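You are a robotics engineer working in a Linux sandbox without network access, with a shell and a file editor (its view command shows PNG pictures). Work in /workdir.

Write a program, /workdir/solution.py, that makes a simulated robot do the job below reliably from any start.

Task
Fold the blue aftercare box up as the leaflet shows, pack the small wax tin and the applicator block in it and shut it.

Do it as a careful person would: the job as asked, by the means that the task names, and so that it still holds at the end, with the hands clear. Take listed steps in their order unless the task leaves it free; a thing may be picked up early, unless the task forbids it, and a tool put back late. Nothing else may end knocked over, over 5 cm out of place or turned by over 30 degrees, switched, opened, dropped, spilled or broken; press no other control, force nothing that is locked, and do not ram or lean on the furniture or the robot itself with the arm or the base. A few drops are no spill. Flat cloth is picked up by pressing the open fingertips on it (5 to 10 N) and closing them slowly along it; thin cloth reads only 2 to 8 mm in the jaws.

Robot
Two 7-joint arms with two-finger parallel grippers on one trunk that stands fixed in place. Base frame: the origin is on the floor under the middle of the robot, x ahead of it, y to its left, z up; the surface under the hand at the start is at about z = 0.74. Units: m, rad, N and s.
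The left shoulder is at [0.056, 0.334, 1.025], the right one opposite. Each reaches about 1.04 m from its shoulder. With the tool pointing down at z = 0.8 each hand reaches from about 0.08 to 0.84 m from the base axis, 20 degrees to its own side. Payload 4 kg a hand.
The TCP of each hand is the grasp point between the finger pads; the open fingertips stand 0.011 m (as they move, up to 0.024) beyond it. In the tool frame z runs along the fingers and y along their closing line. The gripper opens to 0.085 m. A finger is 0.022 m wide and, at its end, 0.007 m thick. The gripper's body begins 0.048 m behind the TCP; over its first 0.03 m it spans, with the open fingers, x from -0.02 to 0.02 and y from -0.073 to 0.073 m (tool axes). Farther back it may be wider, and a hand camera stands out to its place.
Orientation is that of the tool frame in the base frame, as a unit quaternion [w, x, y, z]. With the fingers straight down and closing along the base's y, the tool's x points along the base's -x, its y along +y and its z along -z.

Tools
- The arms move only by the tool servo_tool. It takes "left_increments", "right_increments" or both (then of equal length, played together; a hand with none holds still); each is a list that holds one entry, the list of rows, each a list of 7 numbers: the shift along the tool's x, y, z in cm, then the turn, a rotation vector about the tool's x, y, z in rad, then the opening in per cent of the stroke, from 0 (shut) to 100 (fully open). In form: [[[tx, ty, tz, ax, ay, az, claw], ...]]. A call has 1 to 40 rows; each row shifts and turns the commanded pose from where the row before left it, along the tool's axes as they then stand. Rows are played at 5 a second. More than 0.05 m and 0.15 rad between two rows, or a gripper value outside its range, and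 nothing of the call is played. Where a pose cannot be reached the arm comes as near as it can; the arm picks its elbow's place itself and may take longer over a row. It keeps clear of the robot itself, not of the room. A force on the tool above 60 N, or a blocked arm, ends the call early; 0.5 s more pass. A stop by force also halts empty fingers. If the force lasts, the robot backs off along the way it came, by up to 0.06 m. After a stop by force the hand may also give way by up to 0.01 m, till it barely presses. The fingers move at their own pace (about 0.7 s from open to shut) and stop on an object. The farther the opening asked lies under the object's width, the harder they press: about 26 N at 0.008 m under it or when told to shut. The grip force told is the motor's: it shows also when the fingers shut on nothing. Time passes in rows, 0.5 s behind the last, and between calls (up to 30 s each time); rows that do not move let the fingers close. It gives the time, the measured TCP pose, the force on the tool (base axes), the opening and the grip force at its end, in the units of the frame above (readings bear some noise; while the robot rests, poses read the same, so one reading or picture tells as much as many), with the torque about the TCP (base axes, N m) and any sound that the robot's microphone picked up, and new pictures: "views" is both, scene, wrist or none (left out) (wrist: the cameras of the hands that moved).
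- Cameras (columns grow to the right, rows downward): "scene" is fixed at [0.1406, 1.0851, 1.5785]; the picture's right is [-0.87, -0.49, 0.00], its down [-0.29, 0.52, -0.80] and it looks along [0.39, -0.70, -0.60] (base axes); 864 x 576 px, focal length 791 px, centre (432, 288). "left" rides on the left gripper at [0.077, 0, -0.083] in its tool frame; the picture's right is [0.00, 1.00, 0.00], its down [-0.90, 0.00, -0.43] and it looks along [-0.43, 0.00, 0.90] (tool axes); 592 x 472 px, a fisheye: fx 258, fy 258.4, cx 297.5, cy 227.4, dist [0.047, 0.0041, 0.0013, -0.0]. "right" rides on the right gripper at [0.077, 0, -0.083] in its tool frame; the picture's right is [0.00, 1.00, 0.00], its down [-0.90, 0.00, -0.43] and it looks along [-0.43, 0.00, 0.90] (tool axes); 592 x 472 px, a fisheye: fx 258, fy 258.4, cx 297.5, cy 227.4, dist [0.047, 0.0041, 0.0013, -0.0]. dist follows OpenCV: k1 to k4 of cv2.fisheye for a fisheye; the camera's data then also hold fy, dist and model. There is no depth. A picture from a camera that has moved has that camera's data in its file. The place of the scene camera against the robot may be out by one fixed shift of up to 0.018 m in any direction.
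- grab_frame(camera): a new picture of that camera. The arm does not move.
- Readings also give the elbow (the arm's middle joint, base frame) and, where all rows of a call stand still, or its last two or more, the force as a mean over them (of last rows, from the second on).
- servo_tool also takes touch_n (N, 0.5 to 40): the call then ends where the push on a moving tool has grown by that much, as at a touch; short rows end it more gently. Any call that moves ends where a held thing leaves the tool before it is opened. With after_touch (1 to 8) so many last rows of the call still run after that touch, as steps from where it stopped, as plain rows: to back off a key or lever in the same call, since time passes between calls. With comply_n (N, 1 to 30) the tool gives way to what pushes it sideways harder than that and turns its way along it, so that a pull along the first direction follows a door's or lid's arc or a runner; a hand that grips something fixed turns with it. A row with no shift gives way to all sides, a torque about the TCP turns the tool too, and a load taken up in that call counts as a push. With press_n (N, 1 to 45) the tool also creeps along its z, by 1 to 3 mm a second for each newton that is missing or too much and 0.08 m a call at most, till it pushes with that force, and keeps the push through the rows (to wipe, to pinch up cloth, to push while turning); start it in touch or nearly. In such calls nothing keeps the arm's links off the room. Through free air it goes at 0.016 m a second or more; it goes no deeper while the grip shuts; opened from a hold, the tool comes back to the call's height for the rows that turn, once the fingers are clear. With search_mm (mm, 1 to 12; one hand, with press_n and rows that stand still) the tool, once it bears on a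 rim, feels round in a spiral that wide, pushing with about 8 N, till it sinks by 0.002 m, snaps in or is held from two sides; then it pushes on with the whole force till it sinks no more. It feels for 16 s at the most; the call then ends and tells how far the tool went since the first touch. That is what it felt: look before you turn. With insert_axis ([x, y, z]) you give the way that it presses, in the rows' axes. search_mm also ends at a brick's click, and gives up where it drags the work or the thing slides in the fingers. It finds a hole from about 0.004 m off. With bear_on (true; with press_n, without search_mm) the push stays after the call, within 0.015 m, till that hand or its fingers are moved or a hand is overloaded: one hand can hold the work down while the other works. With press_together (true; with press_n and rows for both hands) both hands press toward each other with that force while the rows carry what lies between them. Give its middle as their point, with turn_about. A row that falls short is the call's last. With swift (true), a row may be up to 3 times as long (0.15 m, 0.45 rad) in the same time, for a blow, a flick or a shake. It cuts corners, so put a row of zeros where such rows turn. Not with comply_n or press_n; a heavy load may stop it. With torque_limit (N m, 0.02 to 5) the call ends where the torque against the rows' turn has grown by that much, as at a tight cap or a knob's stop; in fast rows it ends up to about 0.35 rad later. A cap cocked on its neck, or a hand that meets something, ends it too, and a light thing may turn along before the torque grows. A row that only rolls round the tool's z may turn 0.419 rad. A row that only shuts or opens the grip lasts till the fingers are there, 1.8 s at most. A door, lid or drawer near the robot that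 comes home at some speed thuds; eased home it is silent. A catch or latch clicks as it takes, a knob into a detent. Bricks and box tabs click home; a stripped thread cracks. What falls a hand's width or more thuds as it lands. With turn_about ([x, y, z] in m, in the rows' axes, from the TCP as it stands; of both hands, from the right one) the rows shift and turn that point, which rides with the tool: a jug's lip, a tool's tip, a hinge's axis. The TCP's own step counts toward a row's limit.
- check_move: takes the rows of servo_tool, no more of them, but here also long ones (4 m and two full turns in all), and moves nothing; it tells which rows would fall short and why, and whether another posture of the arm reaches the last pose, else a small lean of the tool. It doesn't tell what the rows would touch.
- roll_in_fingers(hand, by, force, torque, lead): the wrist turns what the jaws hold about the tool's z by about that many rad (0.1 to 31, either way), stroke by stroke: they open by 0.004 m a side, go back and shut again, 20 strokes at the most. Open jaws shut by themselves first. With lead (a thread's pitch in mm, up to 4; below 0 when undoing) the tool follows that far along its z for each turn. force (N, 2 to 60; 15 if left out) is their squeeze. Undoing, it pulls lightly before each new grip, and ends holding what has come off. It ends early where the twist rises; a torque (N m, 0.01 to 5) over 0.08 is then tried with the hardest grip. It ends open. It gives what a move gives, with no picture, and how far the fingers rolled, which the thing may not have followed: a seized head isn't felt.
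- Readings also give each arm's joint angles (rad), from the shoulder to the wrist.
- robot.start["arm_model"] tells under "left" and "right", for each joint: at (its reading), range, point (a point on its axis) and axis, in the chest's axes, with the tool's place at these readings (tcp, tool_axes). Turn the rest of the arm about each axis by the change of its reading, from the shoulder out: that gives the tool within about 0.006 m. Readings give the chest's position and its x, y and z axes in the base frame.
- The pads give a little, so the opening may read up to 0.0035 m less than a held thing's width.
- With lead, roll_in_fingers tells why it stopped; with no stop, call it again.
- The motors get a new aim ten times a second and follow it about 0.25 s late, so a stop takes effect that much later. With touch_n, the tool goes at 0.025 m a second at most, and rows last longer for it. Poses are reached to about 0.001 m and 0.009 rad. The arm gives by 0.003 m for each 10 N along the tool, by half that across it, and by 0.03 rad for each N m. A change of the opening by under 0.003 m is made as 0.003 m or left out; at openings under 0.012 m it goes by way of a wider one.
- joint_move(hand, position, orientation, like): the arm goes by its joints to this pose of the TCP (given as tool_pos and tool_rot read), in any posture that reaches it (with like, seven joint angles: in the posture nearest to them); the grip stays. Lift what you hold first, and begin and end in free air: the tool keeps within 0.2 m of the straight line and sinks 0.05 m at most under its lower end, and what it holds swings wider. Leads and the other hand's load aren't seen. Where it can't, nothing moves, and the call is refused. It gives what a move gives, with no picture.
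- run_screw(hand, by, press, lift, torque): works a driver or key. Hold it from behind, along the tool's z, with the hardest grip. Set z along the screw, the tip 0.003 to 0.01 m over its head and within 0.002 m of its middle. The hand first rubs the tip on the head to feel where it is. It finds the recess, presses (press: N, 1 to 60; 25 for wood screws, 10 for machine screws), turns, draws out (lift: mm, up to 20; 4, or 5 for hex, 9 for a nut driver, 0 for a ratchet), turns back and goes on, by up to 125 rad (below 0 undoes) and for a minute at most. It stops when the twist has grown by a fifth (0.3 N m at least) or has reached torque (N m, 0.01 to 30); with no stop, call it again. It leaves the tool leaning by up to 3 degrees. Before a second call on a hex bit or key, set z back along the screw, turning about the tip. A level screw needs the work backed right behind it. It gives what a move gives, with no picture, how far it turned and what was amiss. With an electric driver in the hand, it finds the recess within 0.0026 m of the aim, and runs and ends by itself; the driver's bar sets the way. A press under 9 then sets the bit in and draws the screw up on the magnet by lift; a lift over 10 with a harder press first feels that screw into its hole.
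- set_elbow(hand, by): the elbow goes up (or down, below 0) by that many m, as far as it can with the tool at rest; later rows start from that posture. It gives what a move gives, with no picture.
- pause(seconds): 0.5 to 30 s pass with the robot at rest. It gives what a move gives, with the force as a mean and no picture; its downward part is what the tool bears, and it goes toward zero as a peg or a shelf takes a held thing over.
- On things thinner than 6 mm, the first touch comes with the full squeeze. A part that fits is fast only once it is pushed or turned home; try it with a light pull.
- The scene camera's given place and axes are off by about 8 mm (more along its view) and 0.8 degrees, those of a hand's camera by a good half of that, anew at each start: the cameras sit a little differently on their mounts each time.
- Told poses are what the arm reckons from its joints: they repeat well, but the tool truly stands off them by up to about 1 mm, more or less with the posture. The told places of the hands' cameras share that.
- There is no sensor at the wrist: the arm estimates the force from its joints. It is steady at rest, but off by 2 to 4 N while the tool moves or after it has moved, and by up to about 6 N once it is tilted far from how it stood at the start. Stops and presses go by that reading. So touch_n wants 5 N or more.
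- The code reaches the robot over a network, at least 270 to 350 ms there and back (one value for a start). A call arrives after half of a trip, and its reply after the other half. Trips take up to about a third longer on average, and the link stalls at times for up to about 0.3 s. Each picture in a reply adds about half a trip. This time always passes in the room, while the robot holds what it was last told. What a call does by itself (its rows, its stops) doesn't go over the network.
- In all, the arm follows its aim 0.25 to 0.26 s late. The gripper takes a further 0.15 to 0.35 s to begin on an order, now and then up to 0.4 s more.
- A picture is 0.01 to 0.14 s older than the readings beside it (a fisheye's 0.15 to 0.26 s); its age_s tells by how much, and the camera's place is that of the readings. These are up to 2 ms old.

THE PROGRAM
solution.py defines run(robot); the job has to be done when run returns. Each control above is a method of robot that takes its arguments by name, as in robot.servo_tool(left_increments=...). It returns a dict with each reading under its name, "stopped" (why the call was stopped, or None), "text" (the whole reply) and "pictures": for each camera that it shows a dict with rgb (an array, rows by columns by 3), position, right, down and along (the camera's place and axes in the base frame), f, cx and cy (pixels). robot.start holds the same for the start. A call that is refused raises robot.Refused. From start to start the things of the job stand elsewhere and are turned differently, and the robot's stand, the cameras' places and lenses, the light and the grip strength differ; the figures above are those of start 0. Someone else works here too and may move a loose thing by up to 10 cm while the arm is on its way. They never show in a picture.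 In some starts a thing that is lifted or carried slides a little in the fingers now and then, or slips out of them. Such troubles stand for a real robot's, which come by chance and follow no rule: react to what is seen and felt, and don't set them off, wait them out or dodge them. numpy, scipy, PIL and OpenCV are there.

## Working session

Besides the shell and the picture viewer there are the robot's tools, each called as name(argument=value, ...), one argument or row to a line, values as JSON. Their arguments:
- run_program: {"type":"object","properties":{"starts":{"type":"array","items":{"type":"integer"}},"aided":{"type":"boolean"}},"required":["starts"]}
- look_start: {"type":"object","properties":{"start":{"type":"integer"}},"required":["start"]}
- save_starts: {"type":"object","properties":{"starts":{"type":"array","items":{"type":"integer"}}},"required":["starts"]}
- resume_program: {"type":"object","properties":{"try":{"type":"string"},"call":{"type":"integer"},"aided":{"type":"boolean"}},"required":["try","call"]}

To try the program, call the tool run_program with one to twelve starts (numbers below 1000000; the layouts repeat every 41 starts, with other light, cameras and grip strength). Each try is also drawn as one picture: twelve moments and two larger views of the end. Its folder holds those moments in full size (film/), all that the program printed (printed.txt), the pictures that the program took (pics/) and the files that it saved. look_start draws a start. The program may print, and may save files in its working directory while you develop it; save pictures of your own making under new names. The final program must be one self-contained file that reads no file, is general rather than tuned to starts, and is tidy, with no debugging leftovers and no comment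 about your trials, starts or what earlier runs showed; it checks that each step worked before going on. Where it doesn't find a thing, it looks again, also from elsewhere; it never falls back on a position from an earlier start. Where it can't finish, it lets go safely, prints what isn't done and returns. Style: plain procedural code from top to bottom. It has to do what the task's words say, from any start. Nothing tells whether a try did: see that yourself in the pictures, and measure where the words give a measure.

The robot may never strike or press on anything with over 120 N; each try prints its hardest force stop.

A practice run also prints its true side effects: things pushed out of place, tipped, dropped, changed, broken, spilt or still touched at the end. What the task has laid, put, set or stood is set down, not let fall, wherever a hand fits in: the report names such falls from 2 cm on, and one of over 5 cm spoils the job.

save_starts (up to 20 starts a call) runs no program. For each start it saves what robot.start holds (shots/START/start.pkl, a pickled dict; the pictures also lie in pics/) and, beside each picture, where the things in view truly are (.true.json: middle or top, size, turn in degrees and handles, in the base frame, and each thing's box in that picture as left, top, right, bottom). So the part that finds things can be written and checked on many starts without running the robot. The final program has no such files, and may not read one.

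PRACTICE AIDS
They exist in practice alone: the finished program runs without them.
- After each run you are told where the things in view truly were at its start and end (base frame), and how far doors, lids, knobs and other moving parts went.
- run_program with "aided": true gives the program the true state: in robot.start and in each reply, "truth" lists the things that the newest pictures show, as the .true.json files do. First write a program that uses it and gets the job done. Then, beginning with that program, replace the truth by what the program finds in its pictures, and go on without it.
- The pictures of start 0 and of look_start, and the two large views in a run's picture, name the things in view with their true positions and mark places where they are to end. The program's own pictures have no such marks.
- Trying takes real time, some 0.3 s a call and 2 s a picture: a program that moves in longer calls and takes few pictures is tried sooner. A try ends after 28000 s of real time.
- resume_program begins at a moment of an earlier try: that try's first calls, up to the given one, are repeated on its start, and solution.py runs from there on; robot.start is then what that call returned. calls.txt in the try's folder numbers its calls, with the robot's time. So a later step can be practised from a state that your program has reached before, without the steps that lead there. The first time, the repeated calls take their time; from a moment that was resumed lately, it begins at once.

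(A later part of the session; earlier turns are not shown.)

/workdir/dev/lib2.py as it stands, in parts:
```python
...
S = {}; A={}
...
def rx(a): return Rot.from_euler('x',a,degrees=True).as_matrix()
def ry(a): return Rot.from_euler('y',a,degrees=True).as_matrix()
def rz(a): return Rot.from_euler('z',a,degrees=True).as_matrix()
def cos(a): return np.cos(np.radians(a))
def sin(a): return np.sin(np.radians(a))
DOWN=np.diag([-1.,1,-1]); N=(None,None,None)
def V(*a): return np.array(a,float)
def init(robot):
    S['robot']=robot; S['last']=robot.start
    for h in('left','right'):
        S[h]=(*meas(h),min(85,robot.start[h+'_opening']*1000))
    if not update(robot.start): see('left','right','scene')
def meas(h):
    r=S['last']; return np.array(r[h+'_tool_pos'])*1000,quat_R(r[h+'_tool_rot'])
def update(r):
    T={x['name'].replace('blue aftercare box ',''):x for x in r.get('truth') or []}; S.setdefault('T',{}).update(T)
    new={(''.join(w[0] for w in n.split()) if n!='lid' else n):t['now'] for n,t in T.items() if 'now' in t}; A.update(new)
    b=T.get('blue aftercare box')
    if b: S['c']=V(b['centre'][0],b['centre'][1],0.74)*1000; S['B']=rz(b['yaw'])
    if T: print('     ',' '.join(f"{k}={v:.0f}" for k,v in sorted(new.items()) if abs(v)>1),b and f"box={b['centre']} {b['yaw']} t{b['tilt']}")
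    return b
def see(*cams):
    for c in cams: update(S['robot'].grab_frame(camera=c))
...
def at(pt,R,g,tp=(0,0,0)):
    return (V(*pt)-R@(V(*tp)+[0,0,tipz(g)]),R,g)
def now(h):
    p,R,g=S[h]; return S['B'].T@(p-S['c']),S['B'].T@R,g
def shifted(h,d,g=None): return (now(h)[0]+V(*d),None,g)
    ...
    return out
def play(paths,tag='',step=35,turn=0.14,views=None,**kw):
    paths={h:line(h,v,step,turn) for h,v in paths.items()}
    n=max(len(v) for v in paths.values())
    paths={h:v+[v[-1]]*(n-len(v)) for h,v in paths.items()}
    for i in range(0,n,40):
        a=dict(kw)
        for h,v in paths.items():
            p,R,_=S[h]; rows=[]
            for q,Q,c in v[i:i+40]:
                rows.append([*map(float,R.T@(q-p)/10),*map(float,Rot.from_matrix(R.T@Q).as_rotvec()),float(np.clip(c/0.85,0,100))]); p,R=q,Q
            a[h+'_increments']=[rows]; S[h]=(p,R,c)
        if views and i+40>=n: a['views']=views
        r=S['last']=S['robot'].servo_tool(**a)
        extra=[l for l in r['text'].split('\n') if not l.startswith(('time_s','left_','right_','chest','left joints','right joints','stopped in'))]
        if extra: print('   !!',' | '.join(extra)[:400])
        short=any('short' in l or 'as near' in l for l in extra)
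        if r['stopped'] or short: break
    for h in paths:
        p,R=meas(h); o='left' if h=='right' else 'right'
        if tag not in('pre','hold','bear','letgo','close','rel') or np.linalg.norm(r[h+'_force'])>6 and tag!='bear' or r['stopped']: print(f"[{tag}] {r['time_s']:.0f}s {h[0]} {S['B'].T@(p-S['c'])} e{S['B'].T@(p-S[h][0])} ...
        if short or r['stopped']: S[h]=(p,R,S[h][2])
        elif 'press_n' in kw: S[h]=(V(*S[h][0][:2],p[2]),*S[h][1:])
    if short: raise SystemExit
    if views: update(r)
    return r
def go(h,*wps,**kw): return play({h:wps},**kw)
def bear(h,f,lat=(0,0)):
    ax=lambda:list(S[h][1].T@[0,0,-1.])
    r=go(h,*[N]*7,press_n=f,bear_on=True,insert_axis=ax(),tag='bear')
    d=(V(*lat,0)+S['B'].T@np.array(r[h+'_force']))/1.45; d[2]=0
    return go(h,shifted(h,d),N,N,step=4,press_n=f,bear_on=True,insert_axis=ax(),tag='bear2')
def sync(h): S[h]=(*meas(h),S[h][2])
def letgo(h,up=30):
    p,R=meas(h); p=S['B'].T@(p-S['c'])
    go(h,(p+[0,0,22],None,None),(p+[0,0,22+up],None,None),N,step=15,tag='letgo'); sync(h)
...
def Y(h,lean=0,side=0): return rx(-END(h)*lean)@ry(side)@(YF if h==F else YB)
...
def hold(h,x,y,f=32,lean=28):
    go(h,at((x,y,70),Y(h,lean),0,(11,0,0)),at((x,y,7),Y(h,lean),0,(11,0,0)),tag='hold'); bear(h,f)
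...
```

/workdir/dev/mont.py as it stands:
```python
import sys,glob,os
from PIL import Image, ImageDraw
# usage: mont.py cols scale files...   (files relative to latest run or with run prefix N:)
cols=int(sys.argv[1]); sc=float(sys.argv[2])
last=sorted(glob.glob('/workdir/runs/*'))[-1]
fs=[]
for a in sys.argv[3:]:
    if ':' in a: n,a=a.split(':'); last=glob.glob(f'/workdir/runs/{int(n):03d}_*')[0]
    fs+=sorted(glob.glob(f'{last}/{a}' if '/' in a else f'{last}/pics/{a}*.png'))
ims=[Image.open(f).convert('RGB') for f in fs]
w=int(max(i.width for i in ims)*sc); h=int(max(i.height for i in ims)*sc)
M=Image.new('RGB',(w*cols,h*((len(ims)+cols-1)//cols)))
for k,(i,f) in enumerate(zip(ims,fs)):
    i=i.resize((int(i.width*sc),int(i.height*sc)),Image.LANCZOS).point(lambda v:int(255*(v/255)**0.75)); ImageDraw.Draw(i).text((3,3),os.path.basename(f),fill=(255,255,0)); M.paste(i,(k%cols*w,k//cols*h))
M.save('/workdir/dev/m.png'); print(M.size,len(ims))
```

resume_program(
  try="026_start26",
  call=63,
  aided=true,
)

```text
start 26: the program ran to its end; ended at 310 s after 6 calls; force stops 0; side effects: care box inner is still touched; picture: runs/027_start26/film.png
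truly, at the start (base frame, m): blue aftercare box middle [0.497, 0.126, 0.741], turned -11.0 degrees; small wax tin middle [0.715, 0.011, 0.749], turned -25.0 degrees; blue aftercare box inside top [0.497, 0.128, 0.743], turned -11.0 degrees; applicator block middle [0.743, -0.105, 0.749], turned 74.0 degrees; blue aftercare box left lid wing middle [0.447, 0.352, 0.741], turned to 0.0 degrees (shut 90.0, open 0.0); blue aftercare box left back ear middle [0.417, 0.25, 0.741], turned to 0.0 degrees (shut 90.0, open 0.0); blue aftercare box lid middle [0.537, 0.331, 0.741], turned to 0.0 degrees (shut 90.0, open 0.0); blue aftercare box back wall middle [0.517, 0.231, 0.741], turned to -0.0 degrees (shut 90.0, open 0.0); blue aftercare box inner wall middle [0.465, -0.036, 0.741], turned to 0.0 degrees (shut 90.0, open 0.0); blue aftercare box lid flap middle [0.555, 0.427, 0.741], turned to 0.0 degrees (shut 90.0, open 0.0); blue aftercare box wall top middle [0.471, -0.008, 0.741], turned to -0.0 degrees (shut 90.0, open 0.0); blue aftercare box left side middle [0.396, 0.146, 0.741], turned to -0.0 degrees (shut 90.0, open 0.0); blue aftercare box right lid wing middle [0.627, 0.317, 0.741], turned to 0.0 degrees (shut 90.0, open 0.0); blue aftercare box right back ear middle [0.617, 0.211, 0.741], turned to 0.0 degrees (shut 90.0, open 0.0); blue aftercare box front wall middle [0.476, 0.021, 0.741], turned to -0.0 degrees (shut 90.0, open 0.0); blue aftercare box left front ear middle [0.376, 0.04, 0.741], turned to -0.0 degrees (shut 90.0, open 0.0)
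truly, at the end (base frame, m): blue aftercare box middle [0.487, 0.118, 0.742], turned -12.0 degrees; small wax tin middle [0.715, 0.011, 0.749], turned -25.0 degrees; blue aftercare box inside top [0.488, 0.119, 0.743], turned -12.0 degrees; applicator block middle [0.743, -0.105, 0.749], turned 74.0 degrees; blue aftercare box inner wall middle [0.474, 0.055, 0.776], turned to 94.3 degrees (shut 90.0, open 0.0); blue aftercare box wall top middle [0.47, 0.038, 0.795], turned to 54.3 degrees (shut 90.0, open 0.0); blue aftercare box front wall middle [0.47, 0.037, 0.767], turned to 87.4 degrees (shut 90.0, open 0.0); blue aftercare box right front ear middle [0.518, 0.031, 0.768], turned to 89.4 degrees (shut 90.0, open 0.0); blue aftercare box left front ear middle [0.424, 0.051, 0.768], turned to 89.4 degrees (shut 90.0, open 0.0); blue aftercare box right side middle [0.563, 0.101, 0.767], turned to 87.9 degrees (shut 90.0, open 0.0); blue aftercare box left side middle [0.412, 0.134, 0.767], turned to 88.3 degrees (shut 90.0, open 0.0); blue aftercare box right back ear middle [0.553, 0.187, 0.768], turned to 83.2 degrees (shut 90.0, open 0.0); blue aftercare box left back ear middle [0.457, 0.207, 0.768], turned to 84.3 degrees (shut 90.0, open 0.0); blue aftercare box back wall middle [0.51, 0.223, 0.741], turned to -0.0 degrees (shut 90.0, open 0.0); blue aftercare box lid middle [0.531, 0.322, 0.741], turned to 0.0 degrees (shut 90.0, open 0.0); blue aftercare box right lid wing middle [0.622, 0.306, 0.742], turned to 0.0 degrees (shut 90.0, open 0.0)
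truly, parts that move: blue aftercare box left lid wing turns from 90 (shut) to 0 (open) degrees: 0 at the start, 0 to 0 on the way, 0 at the end; blue aftercare box left back ear turns from 90 (shut) to 0 (open) degrees: 0 at the start, 0 to 84.4 on the way, 84.3 at the end; blue aftercare box lid turns from 90 (shut) to 0 (open) degrees: 0 at the start, 0 to 0.1 on the way, 0 at the end; blue aftercare box back wall turns from 90 (shut) to 0 (open) degrees: -0 at the start, -0.3 to -0 on the way, -0 at the end; blue aftercare box inner wall turns from 90 (shut) to 0 (open) degrees: 0 at the start, 0 to 123.2 on the way, 94.3 at the end; blue aftercare box lid flap turns from 90 (shut) to 0 (open) degrees: 0 at the start, 0 to 0 on the way, 0 at the end; blue aftercare box wall top turns from 90 (shut) to 0 (open) degrees: -0 at the start, -0 to 71.2 on the way, 54.3 at the end; blue aftercare box left side turns from 90 (shut) to 0 (open) degrees: -0 at the start, -0 to 88.3 on the way, 88.3 at the end
      fw=90 iw=109 lbe=84 ls=88 rbe=83 rfe=90 rs=88 wt=70 box=[0.494, 0.123, 0.742] -11.0 t0
[loose] 299s r [ -0.7 -78.6  44.3] e[-0.3  0.  -0.1] 0.6d F[-1. -3.  1.] o10.4 oF[-9.  4. 38.] 
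[loose] 299s l [-62.3 -76.   80.1] e[ 0.2 -0.1 -0.1] 0.1d F[-9.  4. 38.] o0.0 oF[-1. -3.  1.] 
      fw=90 iw=109 lbe=84 lfe=90 ls=88 rbe=83 rfe=90 rs=88 wt=70 box=[0.494, 0.123, 0.742] -11.0 t0
[loose] 302s r [ -0.5 -78.1  44.5] e[-0.1  0.5  0.1] 0.6d F[-1. -3.  0.] o11.2 oF[-8.  4. 38.] 
[loose] 302s l [-62.2 -76.2  80.1] e[ 0.4 -0.2 -0.1] 0.1d F[-8.  4. 38.] o0.0 oF[-1. -3.  0.] 
      fw=90 iw=108 lbe=84 ls=88 rbe=83 rfe=90 rs=88 wt=70 box=[0.494, 0.123, 0.742] -11.0 t0
[loose] 304s r [ -0.2 -77.   44.4] e[0.2 1.7 0. ] 0.5d F[-0. -0.  0.] o14.4 oF[-8.  4. 38.] 
[loose] 304s l [-62.  -76.2  80.1] e[ 0.6 -0.3 -0.1] 0.0d F[-8.  4. 38.] o0.0 oF[-0. -0.  0.] 
      fw=90 iw=108 lbe=84 ls=88 rbe=83 rfe=90 rs=88 wt=70 box=[0.494, 0.123, 0.742] -11.0 t0
[loose] 306s r [ -0.7 -77.1  44.8] e[-0.3  1.6  0.4] 0.5d F[-0. -0.  0.] o30.4 oF[-7.  3. 37.] 
[loose] 306s l [-62.  -76.4  80.1] e[ 0.6 -0.5 -0.1] 0.0d F[-7.  3. 37.] o0.0 oF[-0. -0.  0.] 
      fw=90 iw=108 lbe=84 lfe=90 ls=88 rbe=83 rfe=90 rs=88 wt=70 box=[0.494, 0.123, 0.742] -11.0 t0
[up] 309s l [-81.7 -76.1 112.3] e[  0.9  -0.2 -17.9] 1.4d F[-1.  0. -1.] o0.0 oF[-0.  0.  1.] 
      fw=87 iw=94 lbe=84 lfe=89 ls=88 rbe=83 rfe=89 rs=88 wt=54 box=[0.487, 0.118, 0.742] -12.0 t0
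      fw=87 iw=94 lbe=84 lfe=89 ls=88 rbe=83 rfe=89 rs=88 wt=54 box=[0.487, 0.118, 0.742] -12.0 t0
```

```bash
cd /workdir && cat > dev/e7d.py <<'E'
XF=rz(-180)@DOWN
def run(robot):
    init(robot); S[F]=(*S[F][:2],12)
    play({F:[shifted(F,(0,0,-13)),N],B:[N]},step=5,tag='dn',views='wrist')
    play({F:[(None,None,0),N,N,N],B:[N]},tag='shut',views='wrist')
    play({F:[N],B:[shifted(B,(0,0,-8)),N,N]},step=3,tag='press',views='wrist')
    for g in(11,14,30):
        play({F:[(None,None,g),N,N,N],B:[N]},tag='loose',views='wrist')
    go(B,shifted(B,(0,0,50)),N,N,step=10,tag='up',views='wrist')
E
cat dev/lib2.py dev/e7d.py > solution.py
```

```text
(no output)
```

resume_program(
  try="026_start26",
  call=60,
  aided=true,
)

```text
start 26: the program ran to its end; ended at 307 s after 7 calls; force stops 0; side effects: care box front is still touched; care box inner is still touched; picture: runs/028_start26/film.png
truly, at the start (base frame, m): blue aftercare box middle [0.497, 0.126, 0.741], turned -11.0 degrees; small wax tin middle [0.715, 0.011, 0.749], turned -25.0 degrees; blue aftercare box inside top [0.497, 0.128, 0.743], turned -11.0 degrees; applicator block middle [0.743, -0.105, 0.749], turned 74.0 degrees; blue aftercare box left lid wing middle [0.447, 0.352, 0.741], turned to 0.0 degrees (shut 90.0, open 0.0); blue aftercare box left back ear middle [0.417, 0.25, 0.741], turned to 0.0 degrees (shut 90.0, open 0.0); blue aftercare box lid middle [0.537, 0.331, 0.741], turned to 0.0 degrees (shut 90.0, open 0.0); blue aftercare box back wall middle [0.517, 0.231, 0.741], turned to -0.0 degrees (shut 90.0, open 0.0); blue aftercare box inner wall middle [0.465, -0.036, 0.741], turned to 0.0 degrees (shut 90.0, open 0.0); blue aftercare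 box lid flap middle [0.555, 0.427, 0.741], turned to 0.0 degrees (shut 90.0, open 0.0); blue aftercare box wall top middle [0.471, -0.008, 0.741], turned to -0.0 degrees (shut 90.0, open 0.0); blue aftercare box left side middle [0.396, 0.146, 0.741], turned to -0.0 degrees (shut 90.0, open 0.0); blue aftercare box right lid wing middle [0.627, 0.317, 0.741], turned to 0.0 degrees (shut 90.0, open 0.0); blue aftercare box right back ear middle [0.617, 0.211, 0.741], turned to 0.0 degrees (shut 90.0, open 0.0); blue aftercare box front wall middle [0.476, 0.021, 0.741], turned to -0.0 degrees (shut 90.0, open 0.0); blue aftercare box left front ear middle [0.376, 0.04, 0.741], turned to -0.0 degrees (shut 90.0, open 0.0)
truly, at the end (base frame, m): blue aftercare box middle [0.494, 0.115, 0.743], turned -10.0 degrees; small wax tin middle [0.715, 0.011, 0.749], turned -25.0 degrees; blue aftercare box inside top [0.495, 0.117, 0.744], turned -10.0 degrees; applicator block middle [0.743, -0.105, 0.749], turned 74.0 degrees; blue aftercare box inner wall middle [0.483, 0.051, 0.777], turned to 98.1 degrees (shut 90.0, open 0.0); blue aftercare box front wall middle [0.48, 0.034, 0.77], turned to 87.9 degrees (shut 90.0, open 0.0); blue aftercare box wall top middle [0.48, 0.036, 0.797], turned to 54.6 degrees (shut 90.0, open 0.0); blue aftercare box right front ear middle [0.528, 0.029, 0.77], turned to 89.4 degrees (shut 90.0, open 0.0); blue aftercare box left front ear middle [0.433, 0.047, 0.77], turned to 89.4 degrees (shut 90.0, open 0.0); blue aftercare box right side middle [0.571, 0.102, 0.768], turned to 88.0 degrees (shut 90.0, open 0.0); blue aftercare box left side middle [0.418, 0.129, 0.768], turned to 88.3 degrees (shut 90.0, open 0.0); blue aftercare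 box left back ear middle [0.461, 0.204, 0.768], turned to 84.3 degrees (shut 90.0, open 0.0); blue aftercare box right back ear middle [0.557, 0.187, 0.768], turned to 83.1 degrees (shut 90.0, open 0.0); blue aftercare box back wall middle [0.513, 0.22, 0.742], turned to 0.5 degrees (shut 90.0, open 0.0); blue aftercare box lid middle [0.531, 0.321, 0.741], turned to 0.3 degrees (shut 90.0, open 0.0); blue aftercare box right lid wing middle [0.622, 0.308, 0.742], turned to 0.0 degrees (shut 90.0, open 0.0)
truly, parts that move: blue aftercare box left lid wing turns from 90 (shut) to 0 (open) degrees: 0 at the start, 0 to 0 on the way, 0 at the end; blue aftercare box left back ear turns from 90 (shut) to 0 (open) degrees: 0 at the start, 0 to 84.4 on the way, 84.3 at the end; blue aftercare box lid turns from 90 (shut) to 0 (open) degrees: 0 at the start, -0.7 to 0.3 on the way, 0.3 at the end; blue aftercare box back wall turns from 90 (shut) to 0 (open) degrees: -0 at the start, -1.7 to 0.5 on the way, 0.5 at the end; blue aftercare box inner wall turns from 90 (shut) to 0 (open) degrees: 0 at the start, 0 to 123.2 on the way, 98.1 at the end; blue aftercare box lid flap turns from 90 (shut) to 0 (open) degrees: 0 at the start, 0 to 0 on the way, 0 at the end; blue aftercare box wall top turns from 90 (shut) to 0 (open) degrees: -0 at the start, -0 to 70.9 on the way, 54.6 at the end; blue aftercare box left side turns from 90 (shut) to 0 (open) degrees: -0 at the start, -0 to 88.3 on the way, 88.3 at the end
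      fw=89 iw=103 lbe=84 lfe=90 ls=88 rbe=83 rfe=90 rs=88 wt=71 box=[0.494, 0.123, 0.742] -11.0 t0
[dn] 293s r [ -0.2 -76.5  35.2] e[0.4 0.9 3.7] 0.3d F[-1. -1.  1.] o12.8 oF[-1.  2.  3.] stopped in row 4 (right hand): the held thing left the tool;
[dn] 293s l [-63.3 -75.7  80.9] e[-0.7  0.6  0.6] 0.1d F[-1.  2.  3.] o0.0 oF[-1. -1.  1.] stopped in row 4 (right hand): the held thing left the tool;
      fw=90 iw=106 lbe=84 lfe=90 ls=88 rbe=83 rfe=90 rs=88 wt=69 box=[0.493, 0.124, 0.742] -11.0 t0
[shut] 296s r [  1.9 -78.   35.2] e[ 0.9 -0.6  0. ] 0.3d F[ 0. -2. -0.] o9.2 oF[-1.  2.  3.] 
[shut] 296s l [-61.7 -76.8  81.1] e[ 0.5 -0.3  0.2] 0.2d F[-1.  2.  3.] o0.0 oF[ 0. -2. -0.] 
      bw=-2 fw=90 iw=112 lbe=84 lfe=90 ls=88 rbe=83 rfe=90 rs=88 wt=68 box=[0.494, 0.125, 0.744] -10.0 t2
[press] 298s r [ -0.1 -79.3  35.2] e[ 1.1 -0.8  0. ] 0.1d F[ 1. -2.  1.] o9.2 oF[-5.  4. 20.] 
[press] 298s l [-63.8 -77.   80.6] e[ 0.5 -0.5  7.7] 0.8d F[-5.  4. 20.] o0.0 oF[ 1. -2.  1.] 
      bw=-2 fw=90 iw=112 lbe=84 lfe=90 ls=88 rbe=83 rfe=90 rs=88 wt=68 box=[0.494, 0.125, 0.744] -11.0 t2
[loose] 300s r [  1.  -78.5  35.3] e[0.8 0.1 0.1] 0.2d F[ 0. -1.  1.] o11.2 oF[-5.  3. 19.] 
[loose] 300s l [-62.3 -77.7  80.2] e[ 0.6 -0.1  7.3] 0.8d F[-5.  3. 19.] o0.0 oF[ 0. -1.  1.] 
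      bw=-2 fw=90 iw=109 lbe=84 lfe=90 ls=88 rbe=83 rfe=90 rs=88 wt=70 box=[0.494, 0.125, 0.743] -11.0 t1
[loose] 302s r [  0.9 -78.5  35.6] e[0.7 0.  0.4] 0.2d F[ 0. -1.  1.] o14.4 oF[-4.  3. 19.] 
[loose] 302s l [-62.1 -78.   80.2] e[ 0.9 -0.3  7.3] 0.9d F[-4.  3. 19.] o0.0 oF[ 0. -1.  1.] 
      bw=-2 fw=90 iw=109 lbe=84 lfe=90 ls=88 rbe=83 rfe=90 rs=88 wt=70 box=[0.494, 0.125, 0.743] -10.0 t1
[loose] 305s r [ -0.8 -78.6  35.6] e[ 0.4 -0.1  0.4] 0.2d F[ 0. -1.  1.] o30.0 oF[-4.  3. 18.] 
[loose] 305s l [-63.3 -77.1  80.2] e[ 1.  -0.5  7.3] 0.8d F[-4.  3. 18.] o0.0 oF[ 0. -1.  1.] 
      bw=-2 fw=90 iw=109 lbe=84 lfe=90 ls=88 rbe=83 rfe=90 rs=88 wt=70 box=[0.494, 0.125, 0.743] -10.0 t1
[up] 307s l [-64.1 -77.  120.5] e[ 0.2 -0.5 -2.4] 0.3d F[-3.  1. -6.] o0.0 oF[ 2. -1.  6.] 
      fw=88 iw=98 lbe=84 lfe=89 ls=88 rbe=83 rfe=89 rs=88 wt=55 box=[0.494, 0.115, 0.743] -10.0 t1
```

```bash
cd /workdir && sed -i 's/f"{k}={v:.0f}" for k,v in sorted(new.items()) if abs(v)>1/f"{k}={v:.1f}" for k,v in sorted(new.items()) if abs(v-old.get(k,0))>0.15/; s/    new={/    old=dict(A); new={/' dev/lib2.py && cat > dev/e7d.py <<'E'
XF=rz(-180)@DOWN
def run(robot):
    init(robot); S[F]=(*S[F][:2],0)
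    print([S['T'][k] for k in('inner wall','wall top','front wall')])
    play({F:[N],B:[shifted(B,(0,0,-13)),N,N]},step=3,tag='press',views='wrist')
    for g in(9.5,12.5,40):
        go(F,(None,None,g),N,N,N,tag='loose',views='wrist')
    go(F,shifted(F,(0,0,70)),tag='pre')
    go(F,at((40,-30,50),rz(-250)@DOWN@ry(0),60),tag='pre',views='wrist')
    go(F,at((10,-40,40),rx(-15)@rz(-150)@DOWN@ry(0),0),tag='pre',views='wrist')
E
cat dev/lib2.py dev/e7d.py > solution.py
```

```text
(no output)
```

resume_program(
  try="028_start26",
  call=63,
  aided=true,
)

```text
start 26: the program ran to its end; ended at 315 s after 7 calls; force stops 0; side effects: care box roll is still touched; picture: runs/029_start26/film.png
truly, at the start (base frame, m): blue aftercare box middle [0.497, 0.126, 0.741], turned -11.0 degrees; small wax tin middle [0.715, 0.011, 0.749], turned -25.0 degrees; blue aftercare box inside top [0.497, 0.128, 0.743], turned -11.0 degrees; applicator block middle [0.743, -0.105, 0.749], turned 74.0 degrees; blue aftercare box left lid wing middle [0.447, 0.352, 0.741], turned to 0.0 degrees (shut 90.0, open 0.0); blue aftercare box left back ear middle [0.417, 0.25, 0.741], turned to 0.0 degrees (shut 90.0, open 0.0); blue aftercare box lid middle [0.537, 0.331, 0.741], turned to 0.0 degrees (shut 90.0, open 0.0); blue aftercare box back wall middle [0.517, 0.231, 0.741], turned to -0.0 degrees (shut 90.0, open 0.0); blue aftercare box inner wall middle [0.465, -0.036, 0.741], turned to 0.0 degrees (shut 90.0, open 0.0); blue aftercare box lid flap middle [0.555, 0.427, 0.741], turned to 0.0 degrees (shut 90.0, open 0.0); blue aftercare box wall top middle [0.471, -0.008, 0.741], turned to -0.0 degrees (shut 90.0, open 0.0); blue aftercare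 box left side middle [0.396, 0.146, 0.741], turned to -0.0 degrees (shut 90.0, open 0.0); blue aftercare box right lid wing middle [0.627, 0.317, 0.741], turned to 0.0 degrees (shut 90.0, open 0.0); blue aftercare box right back ear middle [0.617, 0.211, 0.741], turned to 0.0 degrees (shut 90.0, open 0.0); blue aftercare box front wall middle [0.476, 0.021, 0.741], turned to -0.0 degrees (shut 90.0, open 0.0); blue aftercare box left front ear middle [0.376, 0.04, 0.741], turned to -0.0 degrees (shut 90.0, open 0.0)
truly, at the end (base frame, m): blue aftercare box middle [0.495, 0.123, 0.743], turned -10.0 degrees; small wax tin middle [0.715, 0.011, 0.749], turned -25.0 degrees; blue aftercare box inside top [0.496, 0.124, 0.745], turned -10.0 degrees; applicator block middle [0.743, -0.105, 0.749], turned 74.0 degrees; blue aftercare box wall top middle [0.482, 0.044, 0.792], turned to 95.0 degrees (shut 90.0, open 0.0); blue aftercare box inner wall middle [0.483, 0.048, 0.767], turned to 85.4 degrees (shut 90.0, open 0.0); blue aftercare box front wall middle [0.482, 0.042, 0.767], turned to 89.5 degrees (shut 90.0, open 0.0); blue aftercare box right front ear middle [0.529, 0.037, 0.767], turned to 89.6 degrees (shut 90.0, open 0.0); blue aftercare box right side middle [0.571, 0.109, 0.769], turned to 89.8 degrees (shut 90.0, open 0.0); blue aftercare box left side middle [0.42, 0.135, 0.769], turned to 89.8 degrees (shut 90.0, open 0.0); blue aftercare box right back ear middle [0.557, 0.194, 0.77], turned to 83.2 degrees (shut 90.0, open 0.0); blue aftercare box left back ear middle [0.462, 0.21, 0.77], turned to 84.4 degrees (shut 90.0, open 0.0); blue aftercare box back wall middle [0.514, 0.228, 0.744], turned to -1.4 degrees (shut 90.0, open 0.0); blue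 aftercare box lid middle [0.531, 0.329, 0.743], turned to -0.5 degrees (shut 90.0, open 0.0); blue aftercare box right lid wing middle [0.622, 0.317, 0.743], turned to 0.0 degrees (shut 90.0, open 0.0); blue aftercare box left lid wing middle [0.441, 0.348, 0.743], turned to 0.0 degrees (shut 90.0, open 0.0)
truly, parts that move: blue aftercare box left lid wing turns from 90 (shut) to 0 (open) degrees: 0 at the start, 0 to 0 on the way, 0 at the end; blue aftercare box left back ear turns from 90 (shut) to 0 (open) degrees: 0 at the start, 0 to 84.4 on the way, 84.4 at the end; blue aftercare box lid turns from 90 (shut) to 0 (open) degrees: 0 at the start, -1 to 0 on the way, -0.5 at the end; blue aftercare box back wall turns from 90 (shut) to 0 (open) degrees: -0 at the start, -2.3 to -0 on the way, -1.4 at the end; blue aftercare box inner wall turns from 90 (shut) to 0 (open) degrees: 0 at the start, 0 to 112.3 on the way, 85.4 at the end; blue aftercare box lid flap turns from 90 (shut) to 0 (open) degrees: 0 at the start, 0 to 0 on the way, 0 at the end; blue aftercare box wall top turns from 90 (shut) to 0 (open) degrees: -0 at the start, -0 to 95 on the way, 95 at the end; blue aftercare box left side turns from 90 (shut) to 0 (open) degrees: -0 at the start, -0 to 89.8 on the way, 89.8 at the end
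      bw=-1.7 fw=90.1 iw=112.0 lbe=84.4 lfe=89.7 lid=-0.7 ls=88.3 rbe=83.2 rfe=89.7 rs=88.3 wt=68.0 box=[0.494, 0.125, 0.744] -11.0 t2
[{'name': 'blue aftercare box inner wall', 'centre': [0.48, 0.05, 0.77], 'handles': [[0.48, 0.051, 0.753]], 'moves': 'turns', 'axis': [-0.98, 0.18, 0.0], 'pivot': [0.48, 0.049, 0.795], 'now': 112.0, 'shut_open': [90.0, 0.0]}, {'name': 'blue aftercare box wall top', 'centre': [0.479, 0.046, 0.794], 'moves': 'turns', 'axis': [-0.98, 0.18, 0.0], 'pivot': [0.479, 0.043, 0.792], 'now': 68.0, 'shut_open': [90.0, 0.0]}, {'name': 'blue aftercare box front wall', 'centre': [0.479, 0.044, 0.767], 'moves': 'turns', 'axis': [-0.98, 0.18, 0.0], 'pivot': [0.479, 0.045, 0.741], 'now': 90.1, 'shut_open': [90.0, 0.0]}]
[press] 301s r [  1.5 -79.8  35.2] e[ 0.4 -0.4 -0.1] 0.2d F[ 2. -3. -1.] o9.2 oF[-11.   7.  44.] 
[press] 301s l [-62.3 -78.4  80.1] e[-0.1 -0.5 12.4] 1.0d F[-11.   7.  44.] o0.0 oF[ 2. -3. -1.] 
      iw=109.9 wt=70.2 box=[0.494, 0.125, 0.745] -11.0 t2
   !! heard: click, click
[loose] 303s r [  0.7 -79.8  35.5] e[-0.4 -0.5  0.2] 0.3d F[-1. -3.  0.] o10.0 oF[-8.  6. 39.] 
      bw=-2.3 fw=89.5 iw=89.8 lid=-1.0 ls=89.2 rs=89.2 wt=90.7 box=[0.495, 0.124, 0.745] -10.0 t3
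[loose] 305s r [ -1.8 -78.3  35.8] e[-0.4  0.2  0.5] 0.3d F[ 0. -2. -0.] o13.2 oF[-7.  4. 38.] 
      iw=88.9 wt=91.6 box=[0.495, 0.124, 0.746] -10.0 t3
[loose] 307s r [ -2.  -78.2  35.6] e[-0.7  0.3  0.3] 0.3d F[-1. -1. -1.] o40.4 oF[-6.  3. 38.] 
      iw=87.4 ls=89.5 rs=89.5 wt=93.0 box=[0.495, 0.124, 0.748] -10.0 t5
      iw=85.5 ls=89.8 rs=89.8 wt=95.0 box=[0.495, 0.123, 0.744] -10.0 t2
      bw=-1.4 lid=-0.5 box=[0.495, 0.123, 0.743] -10.0 t1
```

```bash
cd /workdir && tail -8 runs/029_start26/calls.txt; python3 - <<'E'
s=open('/workdir/dev/lib2.py').read()
s+='''
XF=rz(-180)@DOWN
def wait(t):
    while t>0: S['robot'].pause(seconds=max(0.5,min(30,t))); t-=30
def wing(s,amax=175,dwell=20):
    h=B; e=1; g=40; R=Y(h,18,6*s); tp=(11,e*s*g/2,0); y=225; push=13; z0=0.7; L=39.5; x0=72
    go(h,at((s*100,300,90),R,g,tp),at((s*119,y+20,70),R,g,tp),at((s*119,y,15),R,g,tp),tag='pre')
    def arc(a,r): return at((s*(x0+(L-r)*cos(a)),y,z0+(L-r*0.6)*sin(a)),R,g,tp)
    go(h,at((s*116,y,z0),R,g,tp),N,arc(0,push),N,*[arc(a,push-max(0,a-30)/6) for a in np.arange(5,76,5)],N,step=5,tag='arc',views='wrist')
    go(h,at((s*119,y,42),R,g,tp),at((s*119,252,60),R,g,tp),step=10,tag='rel',views='wrist')
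    R=Y(h,20,12*s); tp=(11,-e*s*7,0); y=252
    def arc(a,r): return at((s*(x0+r*cos(a)+1.5*sin(a)),y,1.5+r*sin(a)-1.5*cos(a)),R,0,tp)
    go(h,at((s*118,y,50),R,0,tp),N,at((s*118,y,7),R,0,tp),step=20,tag='close')
    go(h,*[arc(a,28 if a<130 else 28+(a-130)/8) for a in np.linspace(20,amax,16)],N,N,step=10,tag='bend',views='wrist')
    wait(dwell)
    go(h,*[arc(a,30) for a in range(160,69,-15)],at((s*100,270,90),R,0,tp),step=15,tag='rel',views='wrist')
def endflap(amax=175,dwell=20):
    h=B; g=40; R=rx(-6)@XF; tp=(0,-g/2,0); z0=0.7; push=13; L=42; y0=285.6
    go(h,at((0,335,90),rx(-6)@rz(225)@DOWN,g),at((0,335,70),R,g,tp),at((0,335,12),R,g,tp),tag='pre')
    def arc(a,r): return at((0,y0+(L-r)*cos(a),z0+(L-r*0.6)*sin(a)),R,g,tp)
    go(h,at((0,332,z0),R,g,tp),N,arc(0,push),N,*[arc(a,push-max(0,a-30)/6) for a in np.arange(5,76,5)],N,step=5,tag='arc',views='wrist')
    go(h,at((0,325,50),R,g,tp),at((0,335,60),R,g,tp),step=10,tag='rel',views='wrist')
    R=rx(-22)@XF; tp=(0,7,0)
    def arc(a,r): return at((0,y0+r*cos(a)+1.5*sin(a),1.5+r*sin(a)-1.5*cos(a)),R,0,tp)
    go(h,at((0,333,50),R,0,tp),N,at((0,333,8),R,0,tp),step=20,tag='close')
    go(h,*[arc(a,30 if a<130 else 30+(a-130)/8) for a in np.linspace(20,amax,16)],N,N,step=10,tag='bend',views='wrist')
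    wait(dwell)
    go(h,*[arc(a,32) for a in range(160,69,-15)],at((0,310,90),R,0,tp),step=15,tag='rel',views='wrist')
'''
open('/workdir/dev/lib2.py','w').write(s)
E
cat > dev/e8.py <<'E'
def run(robot):
    init(robot)
    letgo(B,50); see('left','right')
    go(B,at((-140,40,160),DOWN,0),at((-120,160,160),rz(90)@DOWN,0),at((-60,260,160),rz(180)@DOWN,0),at((0,300,120),Y(B,18),40),tag='pre',views='wrist')
    go(F,at((0,100,120),Y(F,22),0),tag='pre')
    hold(F,0,205,35,22)
    wing(-1,175,1); wing(1,185,30); endflap(185,30)
    see('scene')
E
cat dev/lib2.py dev/e8.py > solution.py
```

```text
63 298.4 s servo_tool
64 300.9 s servo_tool
65 302.9 s servo_tool
66 304.6 s servo_tool
67 307.0 s servo_tool
68 308.4 s servo_tool
69 311.1 s servo_tool
70 314.7 s servo_tool
```

resume_program(
  try="029_start26",
  call=68,
  aided=true,
)

```text
start 26: the program ran to its end; ended at 463 s after 31 calls; force stops 0; side effects: care box lid is still touched; picture: runs/030_start26/film.png
truly, at the start (base frame, m): blue aftercare box middle [0.497, 0.126, 0.741], turned -11.0 degrees; small wax tin middle [0.715, 0.011, 0.749], turned -25.0 degrees; blue aftercare box inside top [0.497, 0.128, 0.743], turned -11.0 degrees; applicator block middle [0.743, -0.105, 0.749], turned 74.0 degrees; blue aftercare box left lid wing middle [0.447, 0.352, 0.741], turned to 0.0 degrees (shut 90.0, open 0.0); blue aftercare box left back ear middle [0.417, 0.25, 0.741], turned to 0.0 degrees (shut 90.0, open 0.0); blue aftercare box lid middle [0.537, 0.331, 0.741], turned to 0.0 degrees (shut 90.0, open 0.0); blue aftercare box back wall middle [0.517, 0.231, 0.741], turned to -0.0 degrees (shut 90.0, open 0.0); blue aftercare box inner wall middle [0.465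, -0.036, 0.741], turned to 0.0 degrees (shut 90.0, open 0.0); blue aftercare box lid flap middle [0.555, 0.427, 0.741], turned to 0.0 degrees (shut 90.0, open 0.0); blue aftercare box wall top middle [0.471, -0.008, 0.741], turned to -0.0 degrees (shut 90.0, open 0.0); blue aftercare box left side middle [0.396, 0.146, 0.741], turned to -0.0 degrees (shut 90.0, open 0.0); blue aftercare box right lid wing middle [0.627, 0.317, 0.741], turned to 0.0 degrees (shut 90.0, open 0.0); blue aftercare box right back ear middle [0.617, 0.211, 0.741], turned to 0.0 degrees (shut 90.0, open 0.0); blue aftercare box front wall middle [0.476, 0.021, 0.741], turned to -0.0 degrees (shut 90.0, open 0.0); blue aftercare box left front ear middle [0.376, 0.04, 0.741], turned to -0.0 degrees (shut 90.0, open 0.0)
truly, at the end (base frame, m): blue aftercare box middle [0.492, 0.112, 0.742], turned -11.0 degrees; small wax tin middle [0.715, 0.011, 0.749], turned -25.0 degrees; blue aftercare box inside top [0.492, 0.113, 0.743], turned -11.0 degrees; applicator block middle [0.743, -0.105, 0.749], turned 74.0 degrees; blue aftercare box lid middle [0.53, 0.317, 0.741], turned to 0.0 degrees (shut 90.0, open 0.0); blue aftercare box lid flap middle [0.548, 0.413, 0.742], turned to 0.3 degrees (shut 90.0, open 0.0); blue aftercare box right lid wing middle [0.621, 0.304, 0.742], turned to 0.9 degrees (shut 90.0, open 0.0); blue aftercare box left lid wing middle [0.44, 0.337, 0.742], turned to 1.1 degrees (shut 90.0, open 0.0); blue aftercare box back wall middle [0.511, 0.217, 0.741], turned to -0.0 degrees (shut 90.0, open 0.0); blue aftercare box right back ear middle [0.554, 0.183, 0.767], turned to 83.1 degrees (shut 90.0, open 0.0); blue aftercare box left back ear middle [0.459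, 0.2, 0.767], turned to 84.2 degrees (shut 90.0, open 0.0); blue aftercare box right side middle [0.567, 0.098, 0.767], turned to 89.6 degrees (shut 90.0, open 0.0); blue aftercare box left side middle [0.416, 0.126, 0.767], turned to 89.6 degrees (shut 90.0, open 0.0); leaflet middle [0.794, 0.41, 0.873], turned -70.0 degrees; blue aftercare box inner wall middle [0.478, 0.038, 0.767], turned to 86.5 degrees (shut 90.0, open 0.0); blue aftercare box wall top middle [0.477, 0.034, 0.792], turned to 92.7 degrees (shut 90.0, open 0.0)
truly, parts that move: blue aftercare box left lid wing turns from 90 (shut) to 0 (open) degrees: 0 at the start, 0 to 1.2 on the way, 1.1 at the end; blue aftercare box left back ear turns from 90 (shut) to 0 (open) degrees: 0 at the start, 0 to 84.4 on the way, 84.2 at the end; blue aftercare box lid turns from 90 (shut) to 0 (open) degrees: 0 at the start, -1 to 0.1 on the way, 0 at the end; blue aftercare box back wall turns from 90 (shut) to 0 (open) degrees: -0 at the start, -2.3 to -0 on the way, -0 at the end; blue aftercare box inner wall turns from 90 (shut) to 0 (open) degrees: 0 at the start, 0 to 112.3 on the way, 86.5 at the end; blue aftercare box lid flap turns from 90 (shut) to 0 (open) degrees: 0 at the start, 0 to 0.3 on the way, 0.3 at the end; blue aftercare box wall top turns from 90 (shut) to 0 (open) degrees: -0 at the start, -0 to 93.8 on the way, 92.7 at the end; blue aftercare box left side turns from 90 (shut) to 0 (open) degrees: -0 at the start, -0 to 89.7 on the way, 89.6 at the end
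      bw=-2.3 fw=89.5 iw=86.6 lbe=84.4 lfe=89.6 lid=-1.0 ls=89.6 rbe=83.2 rfe=89.6 rs=89.6 wt=93.8 box=[0.495, 0.123, 0.747] -10.0 t4
      bw=-0.2 iw=86.4 lid=0.1 wt=92.8 box=[0.493, 0.123, 0.742] -10.0 t0
       box=[0.493, 0.123, 0.742] -10.0 t0
       box=[0.493, 0.123, 0.742] -10.0 t0
   !! stops so far: 1
[bear2] 333s r [  3.5 208.5  29.4] e[ 8.1 10.7  0.9] 2.7d F[-1.  0.  0.] o0.0 oF[-0.  0. -1.] stopped in row 5 (right hand): the arm was blocked; the comm
   !! stops so far: 1
   !! stops so far: 1
[arc] 341s l [-62.3 221.6  60.2] e[ 0.7  0.2 -0.2] 0.2d F[-1.  1. -2.] o40.0 oF[ 0. -0.  2.] 
      bw=-0.0 llw=1.2 box=[0.502, 0.124, 0.742] -12.0 t0
   !! stops so far: 1
       box=[0.502, 0.124, 0.742] -12.0 t0
   !! stops so far: 1
   !! stops so far: 1
[bend] 351s l [-49.4 249.1  30.3] e[ 1.1 -0.1 -0.1] 0.4d F[-1.  0. -0.] o0.0 oF[-0. -0.  2.] 
       box=[0.502, 0.124, 0.742] -12.0 t0
   !! stops so far: 1
       box=[0.502, 0.124, 0.742] -12.0 t0
   !! stops so far: 1
   !! stops so far: 1
[arc] 365s l [ 62.9 220.7  60.6] e[-0.2 -0.8  0.2] 0.1d F[-1.  0. -1.] o40.0 oF[-2.  1.  2.] 
      rlw=0.9 box=[0.493, 0.125, 0.742] -10.0 t0
   !! stops so far: 1
       box=[0.493, 0.125, 0.742] -10.0 t0
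   !! stops so far: 1
   !! stops so far: 1
[bend] 374s l [ 50.9 248.4  28.3] e[ 2.  -0.8  3.9] 0.3d F[ 1. -0.  7.] o0.0 oF[-2.  1.  2.] 
       box=[0.493, 0.124, 0.742] -11.0 t0
   !! stops so far: 1
       box=[0.494, 0.124, 0.742] -11.0 t0
   !! stops so far: 1
   !! stops so far: 1
[arc] 418s l [  0.4 276.7  60.7] e[ 0.4 -0.6  0.2] 0.2d F[-1.  3. -2.] o39.6 oF[-1. -1.  2.] 
      lf=0.3 box=[0.491, 0.111, 0.741] -11.0 t0
   !! stops so far: 1
       box=[0.491, 0.111, 0.742] -11.0 t0
   !! stops so far: 1
   !! stops so far: 1
[bend] 428s l [  1.2 264.7  25.5] e[1.2 0.5 6.1] 0.5d F[-2.  2. 12.] o0.0 oF[-0.  0.  2.] 
       box=[0.492, 0.112, 0.742] -11.0 t0
   !! stops so far: 1
       box=[0.492, 0.112, 0.742] -11.0 t0
       box=[0.492, 0.112, 0.742] -11.0 t0
```

```bash
cd /workdir && sed -n 69,79p runs/030_start26/calls.txt; ls runs/030_start26/film; python3 dev/mont.py 2 0.9 'film/08*' 'film/09*'
```

```text
69 310.8 s servo_tool
70 311.1 s grab_frame
71 311.6 s grab_frame
72 321.3 s servo_tool
73 322.5 s servo_tool
74 326.6 s servo_tool
75 328.7 s servo_tool
76 330.9 s servo_tool
77 333.2 s servo_tool
78 335.6 s servo_tool
79 341.4 s servo_tool
00_289s.png
01_305s.png
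02_321s.png
03_321s.png
04_341s.png
05_365s.png
06_405s.png
07_428s.png
08_459s.png
09_459s.png
10_463s.png
11_463s.png
(1152, 360) 2
```

View /workdir/dev/m.png

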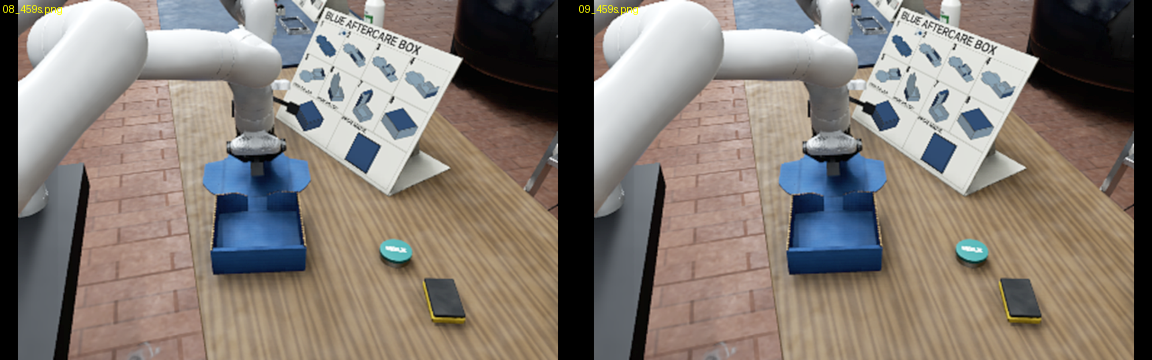

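```bash
cd /workdir && python3 - <<'E'
s=open('/workdir/dev/lib2.py').read()
a=s.index('def bear'); b=s.index('def sync')
s=s[:a]+'''def bear(h,f):
    v=meas(h)[0][:2]-V(60,334 if h=='left' else -334); d=np.linalg.norm(v)
    ax=V(*(-v/d*1.2*(0.27+0.00082*(d-480))),-1); ax/=np.linalg.norm(ax); S[h+'ax']=S['B'].T@ax
    p=S[h]
    r=go(h,*[N]*9,press_n=f*-ax[2],bear_on=True,insert_axis=list(S[h][1].T@ax),tag='bear2')
    S[h]=(p[0]+ax/-ax[2]*(p[0][2]-meas(h)[0][2]+f/1.62),*p[1:])
def sync(h): S[h]=(*meas(h),S[h][2])
def letgo(h,up=30):
    p,R=meas(h); p=S['B'].T@(p-S['c'])
    if np.linalg.norm(now(h)[0]-p)<1: p=p+[0,0,22]
    go(h,(p,None,None),(p+[0,0,up],None,None),N,step=15,tag='letgo2'); sync(h)
'''+s[s.index('YF='):]
s=s.replace("'stopped in'))","'stopped in','stops so'))").replace("(r['stopped'] or '')[:60]","(r['stopped'] or '')[:160]").replace("    if short: raise SystemExit","    if short or r['stopped'] and not kw.get('touch_n'): raise SystemExit")
s=s.replace("    if T: print(","    if T and (old!=A): print(")
open('/workdir/dev/lib2.py','w').write(s)
E
cat > dev/e8.py <<'E'
def run(robot):
    init(robot)
    bear(F,38)
    wing(-1,175,1); wing(1,185,30); endflap(185,30)
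    see('scene'); letgo(F,60)
E
cat dev/lib2.py dev/e8.py > solution.py
```

```text
(no output)
```

resume_program(
  try="030_start26",
  call=75,
  aided=true,
)

```text
start 26: the program ran to its end; ended at 332 s after 1 calls; force stops 0; side effects: care box lid is still touched; picture: runs/031_start26/film.png
truly, at the start (base frame, m): blue aftercare box middle [0.497, 0.126, 0.741], turned -11.0 degrees; small wax tin middle [0.715, 0.011, 0.749], turned -25.0 degrees; blue aftercare box inside top [0.497, 0.128, 0.743], turned -11.0 degrees; applicator block middle [0.743, -0.105, 0.749], turned 74.0 degrees; blue aftercare box left lid wing middle [0.447, 0.352, 0.741], turned to 0.0 degrees (shut 90.0, open 0.0); blue aftercare box left back ear middle [0.417, 0.25, 0.741], turned to 0.0 degrees (shut 90.0, open 0.0); blue aftercare box lid middle [0.537, 0.331, 0.741], turned to 0.0 degrees (shut 90.0, open 0.0); blue aftercare box back wall middle [0.517, 0.231, 0.741], turned to -0.0 degrees (shut 90.0, open 0.0); blue aftercare box inner wall middle [0.465, -0.036, 0.741], turned to 0.0 degrees (shut 90.0, open 0.0); blue aftercare box lid flap middle [0.555, 0.427, 0.741], turned to 0.0 degrees (shut 90.0, open 0.0); blue aftercare box wall top middle [0.471, -0.008, 0.741], turned to -0.0 degrees (shut 90.0, open 0.0); blue aftercare box left side middle [0.396, 0.146, 0.741], turned to -0.0 degrees (shut 90.0, open 0.0); blue aftercare box right lid wing middle [0.627, 0.317, 0.741], turned to 0.0 degrees (shut 90.0, open 0.0); blue aftercare box right back ear middle [0.617, 0.211, 0.741], turned to 0.0 degrees (shut 90.0, open 0.0); blue aftercare box front wall middle [0.476, 0.021, 0.741], turned to -0.0 degrees (shut 90.0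, open 0.0); blue aftercare box left front ear middle [0.376, 0.04, 0.741], turned to -0.0 degrees (shut 90.0, open 0.0)
truly, at the end (base frame, m): blue aftercare box middle [0.49, 0.119, 0.741], turned -10.0 degrees; small wax tin middle [0.715, 0.011, 0.749], turned -25.0 degrees; blue aftercare box inside top [0.491, 0.121, 0.743], turned -10.0 degrees; applicator block middle [0.743, -0.105, 0.749], turned 74.0 degrees; blue aftercare box lid middle [0.527, 0.325, 0.741], turned to 0.0 degrees (shut 90.0, open 0.0); blue aftercare box left lid wing middle [0.438, 0.345, 0.742], turned to 0.0 degrees (shut 90.0, open 0.0); blue aftercare box right lid wing middle [0.618, 0.312, 0.742], turned to 0.1 degrees (shut 90.0, open 0.0); blue aftercare box back wall middle [0.509, 0.225, 0.741], turned to -0.0 degrees (shut 90.0, open 0.0); blue aftercare box lid flap middle [0.544, 0.421, 0.742], turned to 0.0 degrees (shut 90.0, open 0.0); blue aftercare box right back ear middle [0.552, 0.191, 0.767], turned to 83.2 degrees (shut 90.0, open 0.0); blue aftercare box left back ear middle [0.457, 0.207, 0.767], turned to 84.4 degrees (shut 90.0, open 0.0); blue aftercare box left side middle [0.415, 0.133, 0.767], turned to 89.7 degrees (shut 90.0, open 0.0); blue aftercare box right side middle [0.566, 0.106, 0.767], turned to 89.7 degrees (shut 90.0, open 0.0); leaflet middle [0.794, 0.41, 0.873], turned -70.0 degrees; blue aftercare box inner wall middle [0.477, 0.046, 0.767], turned to 86.4 degrees (shut 90.0, open 0.0); blue aftercare box wall top middle [0.476, 0.042, 0.792], turned to 92.8 degrees (shut 90.0, open 0.0)
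truly, parts that move: blue aftercare box left lid wing turns from 90 (shut) to 0 (open) degrees: 0 at the start, 0 to 0 on the way, 0 at the end; blue aftercare box left back ear turns from 90 (shut) to 0 (open) degrees: 0 at the start, 0 to 84.4 on the way, 84.4 at the end; blue aftercare box lid turns from 90 (shut) to 0 (open) degrees: 0 at the start, -1 to 0.1 on the way, 0 at the end; blue aftercare box back wall turns from 90 (shut) to 0 (open) degrees: -0 at the start, -2.3 to -0 on the way, -0 at the end; blue aftercare box inner wall turns from 90 (shut) to 0 (open) degrees: 0 at the start, 0 to 86.6 on the way, 86.4 at the end; blue aftercare box lid flap turns from 90 (shut) to 0 (open) degrees: 0 at the start, 0 to 0 on the way, 0 at the end; blue aftercare box wall top turns from 90 (shut) to 0 (open) degrees: -0 at the start, -0 to 93.8 on the way, 92.8 at the end; blue aftercare box left side turns from 90 (shut) to 0 (open) degrees: -0 at the start, -0 to 89.7 on the way, 89.7 at the end
      bw=-0.2 iw=86.4 lbe=84.4 ls=89.7 rbe=83.2 rs=89.7 wt=92.8 box=[0.493, 0.123, 0.742] -10.0 t0
[bear2] 332s r [ -1.7 198.   29.4] e[-4.  -7.7 -2.5] 3.1d F[-1.  1. -0.] o0.0 oF[-1. -0. -1.] stopped in row 9 (right hand): the arm was blocked; the commanded pose is now the measured one
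```

```bash
cd /workdir && python3 - <<'E'
s=open('/workdir/dev/lib2.py').read()
a=s.index('def bear')
s=s[:a]+'''def force(h): return S['B'].T@np.array(S['last'][h+'_force'])
def mbox(h): return S['B'].T@(meas(h)[0]-S['c'])
def bear(h,f):
    v=meas(h)[0][:2]-V(60,334 if h=='left' else -334); d=np.linalg.norm(v)
    ax=S['B'].T@V(*(-v/d*(0.27+0.00082*(d-480))),-1); f0=force(h)
    dz=min(f/1.75,21/np.linalg.norm(ax)); f=dz*1.75
    p=now(h)[0]-[0,0,4]
    go(h,(p,None,None),(p+ax*dz*0.8,None,None),N,step=4,tag='bear1')
    e=force(h)-f0; q=now(h)[0]+V(e[0]/1.45,e[1]/1.45,0)+ax*(f-e[2])/1.75; m=mbox(h)
    q=m+(q-m)*min(1,22.5/np.linalg.norm(q-m))
    go(h,(q,None,None),N,step=4,tag='bear2'); S['holder']=h
def sync(h): S[h]=(*meas(h),S[h][2])
def letgo(h,up=30):
    p=mbox(h); S['holder']=None
    res=np.linalg.norm(now(h)[0]-p)<1
    if res: p=p+[0,0,22]
    go(h,(p,None,None),(p+[0,0,up],None,None),N,step=10,tag='letgo2')
    if res: sync(h)
'''+s[s.index('YF='):]
s=s.replace("def go(h,*wps,**kw): return play({h:wps},**kw)","def go(h,*wps,**kw): return play({h:wps,**({S['holder']:[N]} if S.get('holder') not in(None,h) else {})},only=h,**kw)")
s=s.replace("views=None,**kw):","views=None,only=None,**kw):").replace("        if tag not in(","        if only and h!=only: pass\n        elif tag not in(")
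open('/workdir/dev/lib2.py','w').write(s)
E
cat > dev/e8.py <<'E'
def run(robot):
    init(robot)
    bear(F,35)
    wing(-1,175,1); wing(1,185,30); endflap(185,30)
    see('scene'); letgo(F,60)
E
cat dev/lib2.py dev/e8.py > solution.py
```

```text
(no output)
```

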